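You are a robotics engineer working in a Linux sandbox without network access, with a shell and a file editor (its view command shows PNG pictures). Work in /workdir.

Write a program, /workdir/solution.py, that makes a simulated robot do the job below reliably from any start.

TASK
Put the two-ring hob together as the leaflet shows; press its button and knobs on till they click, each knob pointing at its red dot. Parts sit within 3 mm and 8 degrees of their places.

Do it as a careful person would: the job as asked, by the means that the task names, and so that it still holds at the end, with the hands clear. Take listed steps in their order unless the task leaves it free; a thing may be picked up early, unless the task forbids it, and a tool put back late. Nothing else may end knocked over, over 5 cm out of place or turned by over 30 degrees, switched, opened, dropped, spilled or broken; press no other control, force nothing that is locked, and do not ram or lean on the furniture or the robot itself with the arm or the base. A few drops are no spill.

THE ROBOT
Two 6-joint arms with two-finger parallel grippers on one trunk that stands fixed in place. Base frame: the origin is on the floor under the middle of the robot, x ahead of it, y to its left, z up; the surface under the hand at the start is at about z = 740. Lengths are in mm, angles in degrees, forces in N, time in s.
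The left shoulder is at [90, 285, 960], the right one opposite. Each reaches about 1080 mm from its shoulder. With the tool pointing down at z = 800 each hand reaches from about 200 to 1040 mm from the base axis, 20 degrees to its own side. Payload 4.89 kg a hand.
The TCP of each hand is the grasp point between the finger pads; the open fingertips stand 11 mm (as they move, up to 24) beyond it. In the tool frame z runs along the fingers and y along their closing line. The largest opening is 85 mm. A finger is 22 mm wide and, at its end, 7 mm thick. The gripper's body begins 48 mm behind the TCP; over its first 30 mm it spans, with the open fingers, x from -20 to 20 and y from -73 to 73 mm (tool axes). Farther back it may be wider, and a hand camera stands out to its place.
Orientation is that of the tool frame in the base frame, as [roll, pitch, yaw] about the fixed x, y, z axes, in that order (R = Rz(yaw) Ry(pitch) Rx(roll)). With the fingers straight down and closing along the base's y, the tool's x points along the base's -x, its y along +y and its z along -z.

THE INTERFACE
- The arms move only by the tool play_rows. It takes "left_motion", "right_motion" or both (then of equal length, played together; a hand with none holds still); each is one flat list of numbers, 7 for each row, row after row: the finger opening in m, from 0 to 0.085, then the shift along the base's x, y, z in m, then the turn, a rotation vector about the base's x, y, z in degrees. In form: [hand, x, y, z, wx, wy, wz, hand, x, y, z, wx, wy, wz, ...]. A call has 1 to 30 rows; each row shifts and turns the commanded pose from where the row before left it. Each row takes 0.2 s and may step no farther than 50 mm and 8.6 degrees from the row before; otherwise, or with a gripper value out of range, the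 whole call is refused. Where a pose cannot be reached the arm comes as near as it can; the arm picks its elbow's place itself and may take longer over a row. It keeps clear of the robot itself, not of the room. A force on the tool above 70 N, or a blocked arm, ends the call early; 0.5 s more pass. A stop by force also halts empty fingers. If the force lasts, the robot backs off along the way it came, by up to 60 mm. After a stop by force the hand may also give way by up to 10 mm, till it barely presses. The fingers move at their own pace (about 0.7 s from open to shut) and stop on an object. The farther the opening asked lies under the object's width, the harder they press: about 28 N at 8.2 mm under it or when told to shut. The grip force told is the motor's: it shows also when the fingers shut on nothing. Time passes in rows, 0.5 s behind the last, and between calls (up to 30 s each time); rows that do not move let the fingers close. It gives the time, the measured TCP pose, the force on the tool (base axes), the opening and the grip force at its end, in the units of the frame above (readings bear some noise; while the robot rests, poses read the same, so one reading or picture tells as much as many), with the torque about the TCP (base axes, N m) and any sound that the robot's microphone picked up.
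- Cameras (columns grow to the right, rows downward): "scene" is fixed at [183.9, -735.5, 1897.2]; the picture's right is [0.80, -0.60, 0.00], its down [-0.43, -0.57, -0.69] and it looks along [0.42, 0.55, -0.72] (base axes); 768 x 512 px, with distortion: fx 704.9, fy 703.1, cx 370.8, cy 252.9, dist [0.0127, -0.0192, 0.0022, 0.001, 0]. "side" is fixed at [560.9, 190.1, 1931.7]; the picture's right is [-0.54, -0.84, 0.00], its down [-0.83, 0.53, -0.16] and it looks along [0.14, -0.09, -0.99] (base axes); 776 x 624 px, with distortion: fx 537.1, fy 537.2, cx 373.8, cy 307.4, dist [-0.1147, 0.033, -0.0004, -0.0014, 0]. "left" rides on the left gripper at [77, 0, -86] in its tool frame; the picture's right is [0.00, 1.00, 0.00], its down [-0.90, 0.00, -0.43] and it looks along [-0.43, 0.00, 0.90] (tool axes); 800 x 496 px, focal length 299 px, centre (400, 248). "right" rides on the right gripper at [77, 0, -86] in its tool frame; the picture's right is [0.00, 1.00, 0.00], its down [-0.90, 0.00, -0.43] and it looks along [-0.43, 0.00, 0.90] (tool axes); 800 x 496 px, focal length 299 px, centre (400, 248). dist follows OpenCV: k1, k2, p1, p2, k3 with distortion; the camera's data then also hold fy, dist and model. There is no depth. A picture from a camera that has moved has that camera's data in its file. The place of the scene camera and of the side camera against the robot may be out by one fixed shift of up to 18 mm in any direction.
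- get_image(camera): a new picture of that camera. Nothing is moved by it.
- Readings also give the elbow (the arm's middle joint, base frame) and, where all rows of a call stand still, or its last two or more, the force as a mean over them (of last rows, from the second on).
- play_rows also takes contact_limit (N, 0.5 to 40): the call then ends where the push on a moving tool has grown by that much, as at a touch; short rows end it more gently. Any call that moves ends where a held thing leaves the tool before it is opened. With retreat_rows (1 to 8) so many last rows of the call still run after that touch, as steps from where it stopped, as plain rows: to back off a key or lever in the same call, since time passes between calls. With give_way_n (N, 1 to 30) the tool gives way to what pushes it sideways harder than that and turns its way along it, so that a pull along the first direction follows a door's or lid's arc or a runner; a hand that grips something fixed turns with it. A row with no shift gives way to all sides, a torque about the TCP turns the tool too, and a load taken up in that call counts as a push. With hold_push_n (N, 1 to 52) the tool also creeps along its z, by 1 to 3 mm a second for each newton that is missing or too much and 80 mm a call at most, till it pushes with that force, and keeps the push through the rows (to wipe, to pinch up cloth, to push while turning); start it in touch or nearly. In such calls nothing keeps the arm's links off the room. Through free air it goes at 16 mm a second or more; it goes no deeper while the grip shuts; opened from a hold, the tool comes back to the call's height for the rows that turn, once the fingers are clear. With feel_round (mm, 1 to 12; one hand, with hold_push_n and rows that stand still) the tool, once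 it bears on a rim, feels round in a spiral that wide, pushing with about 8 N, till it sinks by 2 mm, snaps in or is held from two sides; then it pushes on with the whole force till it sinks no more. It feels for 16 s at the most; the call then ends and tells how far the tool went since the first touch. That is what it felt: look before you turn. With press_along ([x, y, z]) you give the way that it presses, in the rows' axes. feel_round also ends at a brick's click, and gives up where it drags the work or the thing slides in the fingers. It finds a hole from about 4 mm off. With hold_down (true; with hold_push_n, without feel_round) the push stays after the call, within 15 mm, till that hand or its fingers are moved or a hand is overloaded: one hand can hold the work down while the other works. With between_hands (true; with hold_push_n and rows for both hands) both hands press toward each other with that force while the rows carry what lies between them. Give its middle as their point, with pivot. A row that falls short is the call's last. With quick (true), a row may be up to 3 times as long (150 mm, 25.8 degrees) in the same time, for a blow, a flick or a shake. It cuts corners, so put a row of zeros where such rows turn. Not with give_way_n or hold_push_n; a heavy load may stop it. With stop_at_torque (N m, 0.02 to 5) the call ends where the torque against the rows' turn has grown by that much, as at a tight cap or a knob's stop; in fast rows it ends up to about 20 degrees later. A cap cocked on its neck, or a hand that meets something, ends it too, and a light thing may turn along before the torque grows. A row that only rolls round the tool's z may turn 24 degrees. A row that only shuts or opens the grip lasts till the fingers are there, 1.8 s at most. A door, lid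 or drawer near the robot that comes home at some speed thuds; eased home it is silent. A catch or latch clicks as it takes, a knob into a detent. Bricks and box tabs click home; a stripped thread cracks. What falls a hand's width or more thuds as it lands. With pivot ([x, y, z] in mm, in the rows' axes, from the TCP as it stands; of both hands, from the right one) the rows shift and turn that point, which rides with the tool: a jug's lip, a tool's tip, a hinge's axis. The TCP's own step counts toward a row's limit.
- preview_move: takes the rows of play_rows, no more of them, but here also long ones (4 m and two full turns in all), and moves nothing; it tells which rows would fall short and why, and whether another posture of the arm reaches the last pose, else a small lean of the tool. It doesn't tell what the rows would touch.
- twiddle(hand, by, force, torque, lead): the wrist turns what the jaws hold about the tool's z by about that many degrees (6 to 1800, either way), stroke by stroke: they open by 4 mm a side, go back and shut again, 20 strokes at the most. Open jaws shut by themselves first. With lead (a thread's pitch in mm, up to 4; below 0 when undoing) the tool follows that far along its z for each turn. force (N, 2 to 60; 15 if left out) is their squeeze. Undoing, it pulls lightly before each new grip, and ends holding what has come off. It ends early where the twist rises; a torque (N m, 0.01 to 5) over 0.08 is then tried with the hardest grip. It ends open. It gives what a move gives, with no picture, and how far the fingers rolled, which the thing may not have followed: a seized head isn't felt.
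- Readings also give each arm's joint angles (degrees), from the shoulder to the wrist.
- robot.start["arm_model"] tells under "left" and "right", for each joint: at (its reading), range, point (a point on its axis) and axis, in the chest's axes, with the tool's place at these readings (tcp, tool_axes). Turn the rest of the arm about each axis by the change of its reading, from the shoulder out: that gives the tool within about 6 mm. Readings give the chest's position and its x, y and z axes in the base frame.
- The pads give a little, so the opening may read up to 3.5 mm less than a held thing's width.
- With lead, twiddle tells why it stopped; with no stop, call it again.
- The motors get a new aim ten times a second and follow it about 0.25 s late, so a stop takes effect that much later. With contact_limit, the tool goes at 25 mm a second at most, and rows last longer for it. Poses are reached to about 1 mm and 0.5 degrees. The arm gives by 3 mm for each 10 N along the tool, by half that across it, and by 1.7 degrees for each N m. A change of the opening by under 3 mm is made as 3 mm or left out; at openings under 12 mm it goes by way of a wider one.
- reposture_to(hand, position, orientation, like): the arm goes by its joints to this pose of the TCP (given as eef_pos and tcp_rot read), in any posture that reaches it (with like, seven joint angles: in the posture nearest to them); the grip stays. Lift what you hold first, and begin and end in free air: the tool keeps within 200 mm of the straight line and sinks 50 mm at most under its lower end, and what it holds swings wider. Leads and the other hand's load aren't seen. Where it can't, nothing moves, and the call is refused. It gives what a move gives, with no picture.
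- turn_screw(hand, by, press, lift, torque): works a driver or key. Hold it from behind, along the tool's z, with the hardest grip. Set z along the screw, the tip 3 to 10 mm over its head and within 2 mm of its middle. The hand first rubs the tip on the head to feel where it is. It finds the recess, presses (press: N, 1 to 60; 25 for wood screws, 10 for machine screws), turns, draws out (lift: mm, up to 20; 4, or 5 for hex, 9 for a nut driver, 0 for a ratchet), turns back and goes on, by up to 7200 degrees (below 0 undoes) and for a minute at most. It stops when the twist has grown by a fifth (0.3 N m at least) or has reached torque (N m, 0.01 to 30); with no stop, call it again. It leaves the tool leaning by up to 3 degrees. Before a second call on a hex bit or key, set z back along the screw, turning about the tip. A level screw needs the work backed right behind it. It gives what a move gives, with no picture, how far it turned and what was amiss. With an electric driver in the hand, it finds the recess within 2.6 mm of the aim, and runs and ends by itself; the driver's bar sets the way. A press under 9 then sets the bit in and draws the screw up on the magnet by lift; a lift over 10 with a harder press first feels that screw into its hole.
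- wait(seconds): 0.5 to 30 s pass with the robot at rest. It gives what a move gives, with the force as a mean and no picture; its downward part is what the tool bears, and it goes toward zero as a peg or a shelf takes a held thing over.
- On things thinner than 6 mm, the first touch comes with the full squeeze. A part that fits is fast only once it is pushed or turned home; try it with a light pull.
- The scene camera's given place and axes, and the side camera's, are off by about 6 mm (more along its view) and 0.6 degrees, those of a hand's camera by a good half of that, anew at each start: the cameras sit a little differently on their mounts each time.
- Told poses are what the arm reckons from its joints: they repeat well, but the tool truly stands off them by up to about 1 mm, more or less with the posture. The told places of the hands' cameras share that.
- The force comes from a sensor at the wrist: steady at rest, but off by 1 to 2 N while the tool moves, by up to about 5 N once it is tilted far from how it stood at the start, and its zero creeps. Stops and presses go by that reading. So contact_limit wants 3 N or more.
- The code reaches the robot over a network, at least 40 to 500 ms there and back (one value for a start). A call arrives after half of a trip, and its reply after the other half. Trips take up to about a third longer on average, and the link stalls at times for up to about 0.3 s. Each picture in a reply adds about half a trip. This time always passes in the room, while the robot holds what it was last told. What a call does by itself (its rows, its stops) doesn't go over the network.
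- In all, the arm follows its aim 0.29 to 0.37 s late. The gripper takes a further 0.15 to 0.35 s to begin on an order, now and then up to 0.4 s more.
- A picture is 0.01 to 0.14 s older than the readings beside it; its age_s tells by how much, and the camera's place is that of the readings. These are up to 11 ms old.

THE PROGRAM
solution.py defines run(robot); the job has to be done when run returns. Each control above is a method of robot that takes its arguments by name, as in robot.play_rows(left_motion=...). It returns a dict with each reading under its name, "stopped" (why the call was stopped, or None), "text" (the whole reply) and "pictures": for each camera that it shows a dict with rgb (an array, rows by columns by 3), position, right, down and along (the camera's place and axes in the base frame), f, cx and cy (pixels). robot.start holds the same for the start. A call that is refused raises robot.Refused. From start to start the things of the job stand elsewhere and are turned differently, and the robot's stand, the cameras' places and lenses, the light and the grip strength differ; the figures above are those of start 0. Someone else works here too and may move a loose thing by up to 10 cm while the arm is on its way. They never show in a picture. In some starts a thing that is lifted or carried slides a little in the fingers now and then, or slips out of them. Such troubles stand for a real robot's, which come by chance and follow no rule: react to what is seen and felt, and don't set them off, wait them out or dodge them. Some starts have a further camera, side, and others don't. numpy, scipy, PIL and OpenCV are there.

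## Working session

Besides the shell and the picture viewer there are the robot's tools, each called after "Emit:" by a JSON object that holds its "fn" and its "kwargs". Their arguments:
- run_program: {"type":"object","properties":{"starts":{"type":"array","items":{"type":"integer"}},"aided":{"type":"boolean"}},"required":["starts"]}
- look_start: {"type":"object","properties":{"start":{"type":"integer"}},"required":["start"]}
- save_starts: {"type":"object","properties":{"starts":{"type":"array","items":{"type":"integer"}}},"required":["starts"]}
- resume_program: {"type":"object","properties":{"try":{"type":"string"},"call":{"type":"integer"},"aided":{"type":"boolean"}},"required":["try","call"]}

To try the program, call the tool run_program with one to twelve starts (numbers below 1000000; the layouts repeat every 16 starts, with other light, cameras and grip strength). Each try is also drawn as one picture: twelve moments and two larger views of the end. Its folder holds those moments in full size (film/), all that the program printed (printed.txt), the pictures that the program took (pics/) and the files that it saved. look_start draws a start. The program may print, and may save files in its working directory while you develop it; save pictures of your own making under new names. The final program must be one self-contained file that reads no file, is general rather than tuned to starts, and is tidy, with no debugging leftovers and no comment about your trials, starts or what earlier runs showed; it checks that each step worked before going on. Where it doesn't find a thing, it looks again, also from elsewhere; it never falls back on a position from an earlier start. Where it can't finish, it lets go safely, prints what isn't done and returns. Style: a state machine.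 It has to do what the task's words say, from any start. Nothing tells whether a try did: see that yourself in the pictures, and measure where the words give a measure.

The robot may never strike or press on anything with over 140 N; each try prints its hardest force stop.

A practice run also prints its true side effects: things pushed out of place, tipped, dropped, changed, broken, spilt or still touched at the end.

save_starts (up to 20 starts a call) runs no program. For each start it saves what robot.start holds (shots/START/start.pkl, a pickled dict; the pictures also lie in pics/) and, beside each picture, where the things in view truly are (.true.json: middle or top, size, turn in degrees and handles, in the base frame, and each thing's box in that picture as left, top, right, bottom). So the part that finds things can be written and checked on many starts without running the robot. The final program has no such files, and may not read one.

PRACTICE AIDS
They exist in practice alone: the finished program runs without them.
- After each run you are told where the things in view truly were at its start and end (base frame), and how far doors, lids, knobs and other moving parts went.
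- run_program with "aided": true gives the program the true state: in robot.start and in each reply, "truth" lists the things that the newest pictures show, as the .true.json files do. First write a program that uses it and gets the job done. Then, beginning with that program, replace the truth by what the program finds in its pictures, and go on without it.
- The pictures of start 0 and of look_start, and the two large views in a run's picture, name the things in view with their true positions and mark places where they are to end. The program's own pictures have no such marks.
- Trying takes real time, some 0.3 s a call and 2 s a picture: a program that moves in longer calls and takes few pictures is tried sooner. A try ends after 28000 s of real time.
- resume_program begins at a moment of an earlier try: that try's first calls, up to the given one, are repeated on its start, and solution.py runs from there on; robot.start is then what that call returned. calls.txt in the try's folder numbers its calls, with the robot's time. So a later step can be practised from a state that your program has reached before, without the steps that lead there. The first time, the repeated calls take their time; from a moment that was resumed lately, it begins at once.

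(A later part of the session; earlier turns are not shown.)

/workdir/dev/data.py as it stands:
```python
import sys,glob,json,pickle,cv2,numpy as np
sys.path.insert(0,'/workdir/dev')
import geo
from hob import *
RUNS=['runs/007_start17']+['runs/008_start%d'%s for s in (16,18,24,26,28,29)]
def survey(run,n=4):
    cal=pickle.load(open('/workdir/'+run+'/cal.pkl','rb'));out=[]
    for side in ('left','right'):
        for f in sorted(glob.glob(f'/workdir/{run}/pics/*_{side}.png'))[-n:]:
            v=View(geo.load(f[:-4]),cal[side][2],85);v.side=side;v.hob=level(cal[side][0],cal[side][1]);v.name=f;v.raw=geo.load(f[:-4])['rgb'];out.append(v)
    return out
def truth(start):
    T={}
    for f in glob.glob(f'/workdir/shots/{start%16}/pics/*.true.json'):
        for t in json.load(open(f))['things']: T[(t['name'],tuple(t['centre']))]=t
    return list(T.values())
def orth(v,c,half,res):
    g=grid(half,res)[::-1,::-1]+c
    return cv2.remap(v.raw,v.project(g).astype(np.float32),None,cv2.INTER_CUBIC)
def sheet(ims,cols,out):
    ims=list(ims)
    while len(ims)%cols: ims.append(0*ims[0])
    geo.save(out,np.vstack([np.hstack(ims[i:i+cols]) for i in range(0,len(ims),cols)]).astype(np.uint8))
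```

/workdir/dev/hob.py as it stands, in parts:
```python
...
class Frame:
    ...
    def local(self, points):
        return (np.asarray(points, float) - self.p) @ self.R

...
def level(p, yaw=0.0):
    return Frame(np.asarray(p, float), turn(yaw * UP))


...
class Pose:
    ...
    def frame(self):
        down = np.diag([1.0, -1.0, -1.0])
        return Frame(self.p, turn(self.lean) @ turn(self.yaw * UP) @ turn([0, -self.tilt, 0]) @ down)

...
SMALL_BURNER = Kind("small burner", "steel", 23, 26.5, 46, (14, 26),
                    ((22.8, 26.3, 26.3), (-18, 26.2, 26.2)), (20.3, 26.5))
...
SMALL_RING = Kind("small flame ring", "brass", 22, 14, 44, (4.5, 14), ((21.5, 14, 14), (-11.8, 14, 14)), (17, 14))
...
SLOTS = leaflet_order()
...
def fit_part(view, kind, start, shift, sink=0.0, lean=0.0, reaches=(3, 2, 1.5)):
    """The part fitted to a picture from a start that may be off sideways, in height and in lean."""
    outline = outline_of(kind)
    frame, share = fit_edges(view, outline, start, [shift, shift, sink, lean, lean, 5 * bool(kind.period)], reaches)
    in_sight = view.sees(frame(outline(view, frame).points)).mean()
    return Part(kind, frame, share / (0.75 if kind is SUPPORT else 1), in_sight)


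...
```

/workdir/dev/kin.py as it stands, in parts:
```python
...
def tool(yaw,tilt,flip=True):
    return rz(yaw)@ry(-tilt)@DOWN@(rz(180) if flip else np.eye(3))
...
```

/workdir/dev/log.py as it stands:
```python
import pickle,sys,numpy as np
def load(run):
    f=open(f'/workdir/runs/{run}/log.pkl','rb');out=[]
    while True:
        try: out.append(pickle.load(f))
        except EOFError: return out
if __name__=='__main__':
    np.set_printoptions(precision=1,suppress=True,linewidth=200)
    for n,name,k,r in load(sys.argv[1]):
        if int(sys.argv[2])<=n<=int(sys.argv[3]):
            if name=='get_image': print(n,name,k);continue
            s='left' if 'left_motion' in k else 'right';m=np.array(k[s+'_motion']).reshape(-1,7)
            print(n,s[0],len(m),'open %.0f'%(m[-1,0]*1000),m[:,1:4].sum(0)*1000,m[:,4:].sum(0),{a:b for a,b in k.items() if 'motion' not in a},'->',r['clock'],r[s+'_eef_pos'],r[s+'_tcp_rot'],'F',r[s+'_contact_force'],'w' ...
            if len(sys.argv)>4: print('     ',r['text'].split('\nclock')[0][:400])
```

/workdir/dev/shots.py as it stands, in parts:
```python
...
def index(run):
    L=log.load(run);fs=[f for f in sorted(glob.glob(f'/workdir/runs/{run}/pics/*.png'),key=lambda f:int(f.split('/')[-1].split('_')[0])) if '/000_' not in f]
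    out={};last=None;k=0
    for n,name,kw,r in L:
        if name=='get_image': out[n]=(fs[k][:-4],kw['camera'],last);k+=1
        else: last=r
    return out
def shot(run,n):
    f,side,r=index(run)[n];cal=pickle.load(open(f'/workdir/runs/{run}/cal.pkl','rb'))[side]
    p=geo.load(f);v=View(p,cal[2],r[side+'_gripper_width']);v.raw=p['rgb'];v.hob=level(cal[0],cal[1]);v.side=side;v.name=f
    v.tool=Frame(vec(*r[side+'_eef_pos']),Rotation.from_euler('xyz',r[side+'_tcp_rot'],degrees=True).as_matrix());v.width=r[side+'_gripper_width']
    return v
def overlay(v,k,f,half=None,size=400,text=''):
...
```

```bash
cd /workdir && head -2 runs/011_start10/dev.txt; awk '/#15[0-9]\] small burner right/,/large flame ring/' runs/011_start10/dev.txt | grep -v stage | cut -c1-90 | (head -12; echo ...; tail -16); awk '/#42[0-9]\] small flame/,/large cap/' runs/011_start10/dev.txt | cut -c1-90; cd dev; cat > t17.py <<'E'
from shots import *
run='011_start10';ims=[]
I=sorted(index(run))
for n,k,z in ((165,SMALL_BURNER,50),(173,SMALL_BURNER,13),(209,SMALL_BURNER,0),(351,SMALL_RING,0),(360,SMALL_RING,0),(387,SMALL_RING,0)):
    n=min(I,key=lambda i:abs(i-n));v=shot(run,n);sl=[s for s in SLOTS if s.kind is k][0]
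    f=(v.hob@sl.seat);f=level(np.r_[f.p[:2],v.tool.p[2]-(38.9 if k is SMALL_BURNER else 29)]);p=fit_part(v,k,f,2,2,2,(8,6,3,1.5));print(n,v.tool.local(p.frame.p),p.frame.lean,p.share)
    ims.append(overlay(v,k,p.frame,half=110,size=560,text=str(n)))
sheet(ims,3,'../v/a.png')
E
python3 t17.py
```

```text
[25 #17] left hob [887.3 -95.8 809.6] [-1.3 -2.5  2.2  0.3 -0.4  0.3] 0.06
[72 #44] right hob [888.7 -93.7 810.7] [-0.2 -0.1  2.1 -0.1 -0.   0.2] 0.05
[244 #150] small burner right  yaw 70.0 70.0 tilt 0 cost 0.57
[257 #157]    seen [0.5 0.2 0. ] 0.0 0.78 1.0
[264 #162]    grip 43.7 moved [-0.8 -0.4 -0.1] 0.99 miss [-0.3  0.3  0.2]
[270 #166]    in hand [ 0.5 -0.1 -0.1] [-0.2 -0.3  0. ] 0.97 0.78 43.7
[270 #166]    hob [ 0.3 -0.1  0.1] -0.01 1.0
[277 #171]    touch at [-0.   0.1 13. ] [-0.9 -0.3  0.5] True 
[278 #172]    touch at [-0.   0.1 13. ] [-0.7  0.1  0.9] True 
[278 #173]    in hand [-0.1 -0.2 -0.4] [-0.2 -0.1  0. ] 0.94 0.78 43.7
[278 #173]    hob [-0.  -0.1  0. ] -0.01 1.0
[278 #173]    seated [ 0.1  0.1 13.5] [-0.2 -0.1  0. ] 0
[279 #174] NOTE another aim
[279 #175]    in hand [0.3 0.  0. ] [ 0.7 -0.   0. ] 0.99 0.77 43.7
...
[600 #425] small flame ring right  yaw 10.0 20.0 tilt 0 cost 3.04
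[606 #428]    seen [-0.2 -0.3  0. ] 0.0 0.84 1.0
[614 #433]    grip 42.0 moved [-0.1 -0.   0. ] 0.92 miss [ 0.4 -0.8 -0.1]
[620 #437]    in hand [0.2 0.  0.2] [ 0.6 -0.5  0. ] 0.91 0.81 42.0
[620 #437]    hob [-0.4 -0.1 -0.2] 0.03 1.0
[624 #439]    stage [  0.1  -0.1 -15. ]
[625 #440]    stage [ -0.2  -0.1 -10.9]
[626 #441]    stage [-0.3  0.  -7. ]
[628 #442]    touch at [ 0.1 -0.1 -0.2] [0.2 0.  1.1] True 
[628 #443]    in hand [-0.1 -0.1 -0.3] [ 0.3  0.8 -0. ] 0.95 0.81 42.0
[628 #443]    hob [-0.3 -0.2 -0. ] -0.01 0.99
[628 #443]    seated [-0.4 -0.4 -0.1] [ 0.3  0.8 -0. ] 0
[631 #446]    hob [-0.1 -0.   0.1] 0.01 1.0
[631 #446]    placed [-0.  -0.5 -0.1] [ 0.1 -0.3  0. ] 10.45 0.84
[631 #446] large cap right  yaw 40.0 60.0 tilt 10 cost 1.94
166 [ 0.71 -0.59 38.53] [ 1.08 -0.14  0.  ] 0.3333333333333333
173 [-0.69 -0.59 36.93] [-0.08  0.2   0.  ] 0.9558823529411765
208 [ 0.13 -0.44 36.12] [ 0.04  0.02 -0.  ] 0.9411764705882353
351 [ 0.26 -0.35 29.61] [-0.22  0.41  0.  ] 0.4307692307692308
360 [ 0.57 -0.51 28.2 ] [-1.78  0.72  0.  ] 0.5
387 [ 1.18 -0.65 26.33] [-2.12  2.08  0.  ] 0.671875
```

View /workdir/v/a.png

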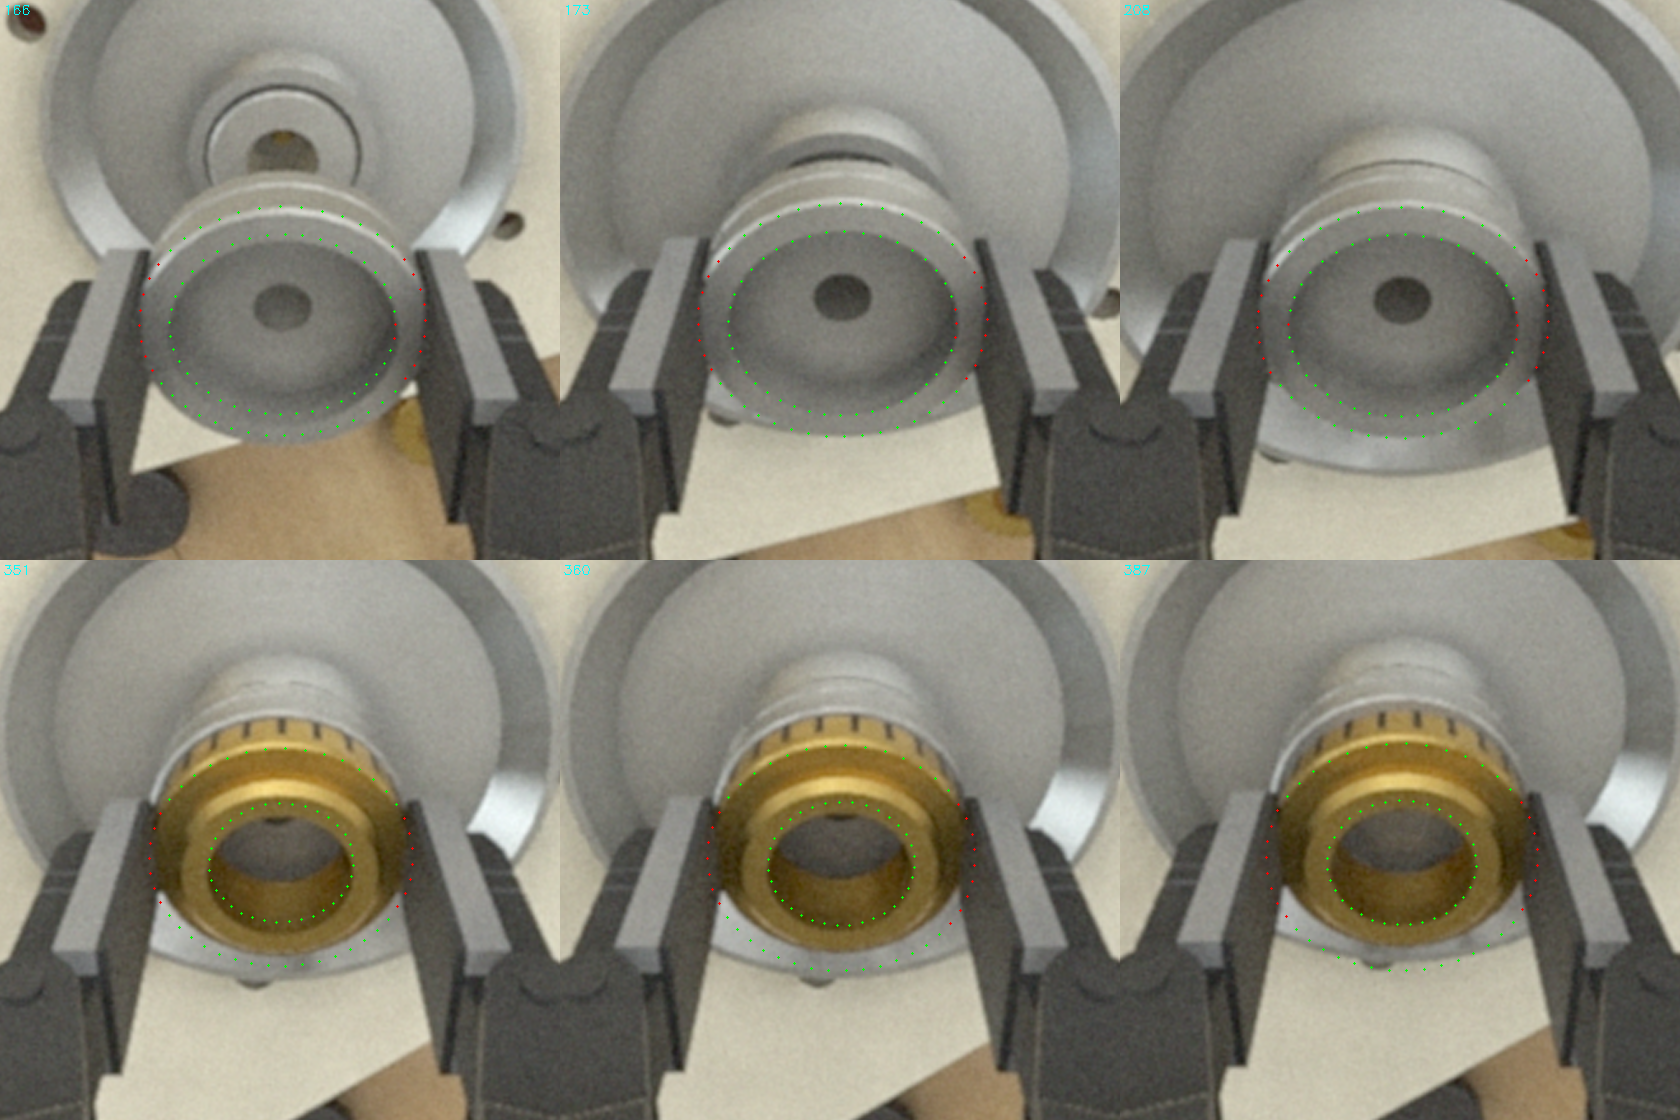

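```bash
cd /workdir && sed -n '/#201\] NOTE/,/large flame ring/p' runs/011_start10/dev.txt | cut -c1-90; python3 dev/log.py 011_start10 166 173;python3 dev/log.py 011_start10 203 210; grep -h -A14 "burner \(left\|right\)  yaw" runs/011_start{6,8,9}/dev.txt | grep "burner\|seated\|placed\|touch"
```

```text
[303 #201] NOTE another aim
[303 #202]    in hand [ 0.1 -0.   0. ] [ 0.2 -0.   0. ] 1.0 0.76 43.7
[303 #202]    hob [-0.2 -0.4  0.1] -0.0 1.0
[305 #204]    stage [  0.2   1.2 -24.5]
[306 #205]    stage [ -0.5  -0.3 -20.3]
[307 #206]    stage [  0.6  -0.2 -17.2]
[310 #207]    touch at [-0.   0.1  0.4] [-0.2  0.1  1.3] True 
[310 #208]    in hand [-0.   0.1 -0. ] [ 0.2  0.3 -0. ] 0.97 0.75 43.7
[310 #208]    hob [-0.  -0.3  0.1] -0.02 0.99
[310 #208]    seated [-0.5 -0.7  0.4] [ 0.2  0.3 -0. ] 0
[313 #211]    hob [-0.1 -0.3  0.2] -0.01 1.0
[313 #211]    placed [-0.5 -0.6 -0.1] [ 0.4 -0.1  0. ] -29.72 0.85
[313 #211] large flame ring left  yaw -60.0 -70.0 tilt 10 cost 1.78
166 get_image {'camera': 'right'}
167 r 1 open 0 [ 1.5  1.9 -0. ] [-0.1  0.3 -0.3] {} -> 271.0 [888.8, -188.9, 900.1] [179.7, -0.2, 69.7] F [-0.3, 0.2, 0.1] w 43.7  
168 r 6 open 0 [  0.1  -0.6 -23.6] [0. 0. 0.] {'contact_limit': 4.0} -> 272.9 [889.5, -190.0, 877.4] [179.7, -0.2, 69.7] F [0.0, 0.5, -0.1] w 43.7  
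169 r 2 open 0 [-0.6  0.5 -4.9] [0. 0. 0.] {'contact_limit': 4.0} -> 274.0 [889.1, -189.1, 872.5] [179.7, -0.2, 69.7] F [-0.1, 0.3, 0.2] w 43.7  
170 r 1 open 0 [-0.2 -0.4 -3.5] [0. 0. 0.] {'contact_limit': 4.0} -> 275.0 [888.9, -189.4, 868.5] [179.7, -0.2, 69.7] F [-0.2, 0.0, -0.1] w 43.7  
171 r 16 open 0 [  0.   -0.1 -22.6] [0. 0. 0.] {'contact_limit': 4.0} -> 276.8 [888.9, -189.4, 864.9] [179.7, -0.2, 69.7] F [-0.9, -0.3, 0.5] w 43.7 stopped in row 6 (right hand): the force on the tool changed 
172 r 13 open 0 [  0.   -0.1 -19. ] [0. 0. 0.] {'contact_limit': 4.0} -> 278.0 [888.9, -189.4, 864.9] [179.7, -0.2, 69.7] F [-0.7, 0.1, 0.9] w 43.7 stopped in row 3 (right hand): the force on the tool changed 
173 get_image {'camera': 'right'}
203 r 1 open 0 [ 0.2 -2.2 -0. ] [-0.2  0.2  0. ] {} -> 304.1 [888.5, -190.3, 878.9] [179.5, 0.9, 69.7] F [-0.4, -0.2, -0.4] w 43.7  
204 r 1 open 0 [-0.3 -0.4 -3.5] [0. 0. 0.] {'contact_limit': 4.0} -> 305.0 [888.0, -191.9, 875.3] [179.5, 0.9, 69.7] F [-0.2, 0.1, -0.1] w 43.7  
205 r 1 open 0 [ 0.2  1.2 -3.9] [0. 0. 0.] {'contact_limit': 4.0} -> 305.9 [888.7, -190.4, 871.1] [179.5, 0.9, 69.7] F [-0.4, -0.3, -0.2] w 43.7  
206 r 1 open 0 [-0.5 -0.3 -3.2] [0. 0. 0.] {'contact_limit': 4.0} -> 306.8 [887.6, -190.5, 868.0] [179.5, 0.9, 69.7] F [0.0, 0.0, -0.1] w 43.7  
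207 r 16 open 0 [  0.3  -0.1 -23.2] [0. 0. 0.] {'contact_limit': 4.0} -> 310.2 [888.2, -190.6, 851.2] [179.5, 0.9, 69.7] F [-0.2, 0.1, 1.3] w 43.7 stopped in row 14 (right hand): the force on the tool change 
208 get_image {'camera': 'right'}
209 r 1 open 56 [0. 0. 0.] [0. 0. 0.] {} -> 311.7 [888.2, -190.6, 851.1] [179.5, 0.9, 69.7] F [-0.2, 0.0, 0.8] w 56.1  
210 r 4 open 56 [ 0.  0. 50.] [0. 0. 0.] {} -> 313.2 [888.3, -190.8, 901.0] [179.4, 0.9, 69.7] F [-0.2, -0.1, -0.1] w 56.1  
[185 #100] large burner right  yaw 60.0 90.0 tilt 0 cost 0.06
[217 #118]    touch at [0.5 0.2 0.6] [ 0.4 -0.1  0.4] True 
[217 #119]    seated [0.3 0.4 0.8] [ 0.3 -0.5  0. ] 0
[220 #122]    placed [0.2 0.1 0.2] [ 0.1 -0.2  0. ] 30.33 0.93
[220 #122] small burner left  yaw -90.0 -120.0 tilt 0 cost 0.81
[261 #143]    touch at [-0.1  0.2 -0.1] [-0.8 -0.3  2. ] True 
[261 #144]    seated [ 0.1  0.2 -0.1] [-0.3 -0.5  0. ] 0
[265 #147]    placed [-0.1 -0.2 -0.1] [-0.3 -0.1  0. ] -30.23 0.93
[178 #100] large burner right  yaw 70.0 90.0 tilt 0 cost 0.07
[208 #118]    touch at [-0.2  0.4  0.5] [-0.6 -1.1  0.6] True 
[208 #119]    seated [-0.1  0.5  0.7] [-0.2  0.9  0. ] 0
[211 #122]    placed [0.1 0.4 0.1] [ 0.   0.3 -0. ] 19.79 0.92
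[211 #122] small burner left  yaw -60.0 -80.0 tilt 28 cost 4.09
[254 #144]    touch at [-0.2  0.2  0.7] [ 1.  -0.4  1.5] True 
[254 #145]    seated [-0.1 -0.   0.8] [-0.1  0.4  0. ] 0
[257 #148]    placed [-0.2 -0.1 -0. ] [-0.1  0.1  0. ] -19.62 0.92
[203 #102] large burner right  yaw 70.0 90.0 tilt 10 cost 0.49
[237 #118]    touch at [-0.1  0.2  0.3] [-0.5 -0.1  0.9] True 
[237 #119]    seated [-0.5 -0.   0.4] [ 0.1 -0.2  0. ] 0
[242 #122]    placed [-0.5  0.   0.1] [ 0.2  0.1 -0. ] 19.88 0.9
[242 #122] small burner right  yaw 110.0 80.0 tilt 0 cost 0.56
[276 #139]    touch at [ 0.1 -0.5  0.4] [ 0.  -0.1  1.1] True 
[276 #140]    seated [ 0.1 -0.2  0.5] [ 0.2  0.5 -0. ] 0
[280 #143]    placed [ 0.2 -0.3  0. ] [ 0.2  0.3 -0. ] -29.71 0.93
```

```bash
cd /workdir && ls && wc -l src/* && cat build.sh && cat src/0* 2>/dev/null; cat src/1_geometry.py src/2_hob.py src/3_gripper.py
```

```text
__pycache__
build.sh
dev
pics
runs
shots
solution.py
src
src_v1
start0
tools_summary.py
v
  146 src/1_geometry.py
   92 src/2_hob.py
   50 src/3_gripper.py
  235 src/4_view.py
  193 src/5_parts.py
   71 src/6_bench.py
  152 src/7_arm.py
  182 src/8_plan.py
  405 src/9_job.py
 1526 total
#!/bin/bash
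# ./build.sh -> development build with logging; ./build.sh final -> clean program
cd /workdir; cat src/[0-9]*.py > dev/hob.py
if [ "$1" = final ]; then grep -v '# DEV$' dev/hob.py | cat -s | python3 dev/tidy.py > solution.py; else cat dev/hob.py dev/logged.py "$@" > solution.py; fi
python3 -m py_compile solution.py
"""Assembles the two-ring hob as its leaflet shows.

Lengths are in mm, angles in degrees, forces in N. Everything is found with the
hand cameras, which are first calibrated on the holes in the hob's plate.
"""
import contextlib
import copy
import functools
import itertools
from dataclasses import dataclass, field, replace

import cv2
import numpy as np
from scipy.optimize import least_squares
from scipy.spatial.transform import Rotation

UP = np.array([0.0, 0.0, 1.0])


# ---------------------------------------------------------------- geometry

def vec(*values):
    return np.array(values, float)


def norm(v):
    return np.linalg.norm(v, axis=-1)


def unit(v):
    return v / np.maximum(norm(v), 1e-9)[..., None]


def wrap(angle, period=360):
    return (angle + period / 2) % period - period / 2


def bearing(v):
    return np.degrees(np.arctan2(v[..., 1], v[..., 0]))


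def heading(angle):
    a = np.radians(angle)
    return np.stack([np.cos(a), np.sin(a), 0 * a], -1)


def turn(rotation_vector):
    return cv2.Rodrigues(np.radians(np.asarray(rotation_vector, float)))[0]


def turn_vector(matrix):
    return Rotation.from_matrix(matrix).as_rotvec(degrees=True)


def circle(radius, z=0.0, count=24):
    return radius * heading(np.arange(count) * 360 / count) + z * UP


def corners(box):
    return np.array(list(itertools.product(*zip(*box))), float)


def box_gap(points, low, high):
    """The distance of points from a box, below zero inside it."""
    beyond = np.maximum(low - points, points - high)
    return norm(np.maximum(beyond, 0)) + np.minimum(beyond.max(-1), 0)


def ring_gap(points, outer, high, inner=-999, low=0):
    """The distance of points from an upright ring or cylinder."""
    return box_gap(np.stack([norm(points[..., :2]), points[..., 2]], -1), vec(inner, low), vec(outer, high))


@dataclass
class Frame:
    """A rigid placement: origin p and axes R."""
    p: np.ndarray
    R: np.ndarray = field(default_factory=lambda: np.eye(3))

    def __call__(self, points):
        return np.asarray(points, float) @ self.R.T + self.p

    def local(self, points):
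        return (np.asarray(points, float) - self.p) @ self.R

    def __matmul__(self, other):
        return Frame(self(other.p), self.R @ other.R)

    def inverse(self):
        return Frame(-self.p @ self.R, self.R.T)

    def shifted(self, shift):
        return Frame(self.p + shift, self.R)

    @property
    def yaw(self):
        return float(bearing(self.R[:, 0]))

    @property
    def lean(self):
        """The rotation vector that takes the vertical to this frame's z."""
        return unit(np.cross(UP, self.R[:, 2])) * self.tilt

    @property
    def tilt(self):
        return float(np.degrees(np.arccos(np.clip(self.R[2, 2], -1, 1))))


def level(p, yaw=0.0):
    return Frame(np.asarray(p, float), turn(yaw * UP))


@dataclass
class Pose:
    """A tool pose. yaw is the bearing of the camera's side, counted on through
    whole turns; tilt swings the fingers that way; lean is a small extra turn."""
    p: np.ndarray
    yaw: float
    tilt: float = 0.0
    lean: np.ndarray = field(default_factory=lambda: np.zeros(3))

    @property
    def frame(self):
        down = np.diag([1.0, -1.0, -1.0])
        return Frame(self.p, turn(self.lean) @ turn(self.yaw * UP) @ turn([0, -self.tilt, 0]) @ down)

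    @staticmethod
    def of(frame, near_yaw):
        yaw = near_yaw + wrap(bearing(frame.R[:, 1]) + 90 - near_yaw)
        pose = Pose(frame.p, yaw, np.degrees(np.arctan2(frame.R[2, 0], -frame.R[2, 2])))
        return replace(pose, lean=turn_vector(frame.R @ pose.frame.R.T))

    def shifted(self, shift):
        return replace(self, p=self.p + shift)

    def at_height(self, z):
        return self.shifted((z - self.p[2]) * UP)

    def swing_to(self, other):
        return norm(vec(other.yaw - self.yaw, other.tilt - self.tilt)) + norm(other.lean - self.lean)

    def toward(self, other, share):
        ends = zip((self.p, self.yaw, self.tilt, self.lean), (other.p, other.yaw, other.tilt, other.lean))
        return Pose(*(a + (b - a) * share for a, b in ends))


# ---------------------------------------------------------------- the hob and its parts
# Hob frame: origin on the plate midway between the burner posts, x to the back, y to the left.

TABLE_ABOUT = 740.0
PLATE_HEIGHT = 70.0
POST_Y = 96.0
STEM_X, STEM_Y = -104.0, 72.0
LEG_RADIUS = 66.0
HOLES = np.array([vec(0, s * POST_Y, 0) + LEG_RADIUS * heading(a) for s in (1, -1) for a in (45, 135, 225, 315)])
DOTS = np.array([[-78.0, STEM_Y, 0.2], [-78.0, -STEM_Y, 0.2]])
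MARKS = np.vstack([HOLES, DOTS])
MARK_RADII = [4.65] * len(HOLES) + [2.55] * len(DOTS)
BODY = (vec(-133, -190, -PLATE_HEIGHT), vec(81, 190, 0))
GAS_INLET = (vec(84, -150, -50), vec(106, -110, -20))
STAND_BOARD = (vec(112, -224.5, -20), vec(400, 224.5, -10))
STAND_LEGS = (vec(120, -216, -PLATE_HEIGHT), vec(400, 216, -20))
LEAFLET_FOOT, LEAFLET_HALF_WIDTH, LEAFLET_TOP, LEAFLET_LEAN = vec(124, 0, -5), 210.0, 262.0, 28.0
OTHER_WORK = ((vec(85, 535, -PLATE_HEIGHT), vec(500, 999, LEAFLET_TOP)),
              (vec(-300, 660, -PLATE_HEIGHT), vec(500, 999, 150)))


@dataclass(frozen=True, eq=False)
class Kind:
    """A kind of part. Its own frame has the origin under its middle, as it stands on the table."""
    name: str
    finish: str
    radius: float
    height: float
    width: float    # across the faces that the fingers hold
    band: tuple     # the heights between which those faces lie
    rims: tuple     # round walls as (radius, top, foot); a bore's radius is below zero
    face: tuple     # radius and height of a circle that shows its finish
    period: int = 0  # the turn after which it looks the same, if it isn't round


DISH = Kind("drip dish", "steel", 58, 15.4, 44, (2.5, 15.4),
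            ((58, 9.5, 9.5), (-47.4, 1.5, 1.5), (22, 15.3, 15.3), (-18.3, 15.4, 15.4)), (38, 2))
LARGE_BURNER = Kind("large burner", "steel", 29, 26.5, 58, (14, 26),
                    ((28.9, 26.1, 26.1), (-24, 26.3, 26.3)), (26.3, 26.5))
SMALL_BURNER = Kind("small burner", "steel", 23, 26.5, 46, (14, 26),
                    ((22.8, 26.3, 26.3), (-18, 26.2, 26.2)), (20.3, 26.5))
LARGE_RING = Kind("large flame ring", "brass", 28, 14, 56, (4.5, 14), ((27.5, 14, 14), (-17.8, 14, 14)), (23, 14))
SMALL_RING = Kind("small flame ring", "brass", 22, 14, 44, (4.5, 14), ((21.5, 14, 14), (-11.8, 14, 14)), (17, 14))
LARGE_CAP = Kind("large cap", "black", 29, 14, 58, (4.5, 11.5), ((28.8, 11.8, 4.6),), (18, 13))
SMALL_CAP = Kind("small cap", "black", 23, 14, 46, (4.5, 11.5), ((22.8, 11.8, 4.6),), (14, 13))
SUPPORT = Kind("pan support", "black", 70, 70, 7, (54, 70), ((69.3, 30, 21.5), (-62.2, 30, 21.5)), (66, 30), 90)
COLLAR = Kind("knob collar", "steel", 20, 9, 40, (0, 9), ((19.75, 8.9, 8.9), (-11.35, 9, 9)), (15.5, 9))
KNOB = Kind("knob", "black", 17, 28, 34, (2, 14), ((16.95, 14, 0.2),), (12, 14.5), 360)
BUTTON = Kind("button", "red", 10, 16, 20, (2, 15), ((9.8, 14, 0.2),), (5, 16))
KINDS = (DISH, LARGE_BURNER, SMALL_BURNER, LARGE_RING, SMALL_RING, LARGE_CAP, SMALL_CAP,
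         SUPPORT, COLLAR, KNOB, BUTTON)

BAR = (vec(30.2, -3.5, 61), vec(70, 3.5, 70))
LEG = (vec(62, -3.5, 9), vec(70, 3.5, 70))
QUARTERS = (0, 90, 180, 270)
BAR_GRIP = 44.0
POINTER = (vec(2.5, -1.45, 27.9), vec(15.6, 1.45, 28))


@dataclass(frozen=True, eq=False)
class Slot:
    """Where a part belongs, in the hob's frame."""
    name: str
    kind: Kind
    seat: Frame
    entry: float        # how far above its seat the part first meets what it fits on
    on: "Slot" = None   # the loosely seated part that it fits into
    clicks: bool = False


def leaflet_order():
    sides = (("left", 1), ("right", -1))

    def pair(kind, x, y, z, entry, yaw=0, clicks=False):
        return [Slot(f"{side} {kind.name}", kind, level((x, sign * y, z), yaw), entry, clicks=clicks)
                for side, sign in sides]

    def stack(kinds, z, entry, below=(None, None)):
        return [Slot(kind.name, kind, level((0, sign * POST_Y, z)), entry, under)
                for kind, under, (_, sign) in zip(kinds, below, sides)]

    burners = stack((LARGE_BURNER, SMALL_BURNER), 3.9, 14.6)
    rings = stack((LARGE_RING, SMALL_RING), 26.5, 4.5, burners)
    caps = stack((LARGE_CAP, SMALL_CAP), 35.1, 5, rings)
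    return (pair(DISH, 0, POST_Y, 0, 18.5) + burners + rings + caps + pair(SUPPORT, 0, POST_Y, -8.5, 8.5, yaw=45)
            + pair(COLLAR, STEM_X, STEM_Y, 0, 7) + pair(KNOB, STEM_X, STEM_Y, 9, 13, clicks=True)
            + [Slot("igniter button", BUTTON, level((STEM_X, 0, 2)), 10, clicks=True)])


SLOTS = leaflet_order()


# ---------------------------------------------------------------- the gripper's shape

FULL_OPENING = 85.0
PAD_HALF_WIDTH = 11.0
CAMERA_IN_TOOL = vec(77, 0, -86)


def tip_reach(opening):
    """How far the fingertips stand beyond the TCP."""
    return float(np.interp(opening, [8, 20, 34, 46, 58, 70, 85], [24.4, 24.3, 23.4, 21.7, 19.4, 16.4, 10.9]))


def gripper_pieces(opening):
    """Convex pieces of the gripper, each as (outline in the tool's y and z, half its thickness in x)."""
    y, z = opening / 2, tip_reach(opening)
    crank = (np.interp(opening, [0, 85], [61, 68]), np.interp(opening, [0, 85], [-62, -88]))
    finger = [([(y, z), (y + 7, z), (y + 7, z - 38), (y, z - 38)], PAD_HALF_WIDTH),
              ([(y + 7, z - 12), (y + 14, z - 34), (y + 2, z - 40)], 8.0),
              ([(y + 14, z - 34), (y + 32, z - 49), crank, (30, -84), (y + 2, z - 42)], 14.0),
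              ([(y + 1, z - 42), (y + 14, z - 46), (22, -80), (6, -76)], 20.0)]
    mirrored = [([(-a, b) for a, b in outline], half) for outline, half in finger]
    return finger + mirrored + [([(-40, -63), (40, -63), (42, -140), (-42, -140)], 34.0)]


@functools.lru_cache(None)
def hand_points(opening):
    """Points all over the gripper, its camera and the wrist's end, in the tool's frame."""
    points = [CAMERA_IN_TOOL + corners(((-14, -16, -30), (24, 16, 6)))]
    points += [circle(45, z, 12) for z in range(-240, -130, 25)]
    for outline, half in gripper_pieces(opening):
        for a, b in zip(outline, outline[1:] + outline[:1]):
            edge = np.linspace(a, b, int(norm(np.subtract(a, b)) / (4 + half / 4)) + 1, endpoint=False)
            points += [np.c_[np.full(len(edge), x), edge] for x in np.linspace(-half, half, int(half / 6) + 2)]
    return np.vstack(points)


def grasp_pose(kind, frame, yaw, tilt, lowest):
    """The tool's pose with its pads on a part and their tips down to the part's height lowest."""
    contact = -PAD_HALF_WIDTH * np.clip(tilt / 55, -0.55, 0.55) * (kind is not SUPPORT)
    axes = Pose(np.zeros(3), yaw, tilt).frame
    reach = tip_reach(kind.width)
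    p = -axes(vec(contact, 0, reach)) - BAR_GRIP * heading(yaw) * (kind is SUPPORT)
    p[2] = lowest - axes([(x, 0, reach) for x in (-PAD_HALF_WIDTH, PAD_HALF_WIDTH)])[:, 2].min()
    return Pose(frame.p + turn(frame.lean) @ p, yaw, tilt, frame.lean)


def open_for(kind):
    return max(kind.width + 10, 22)
```

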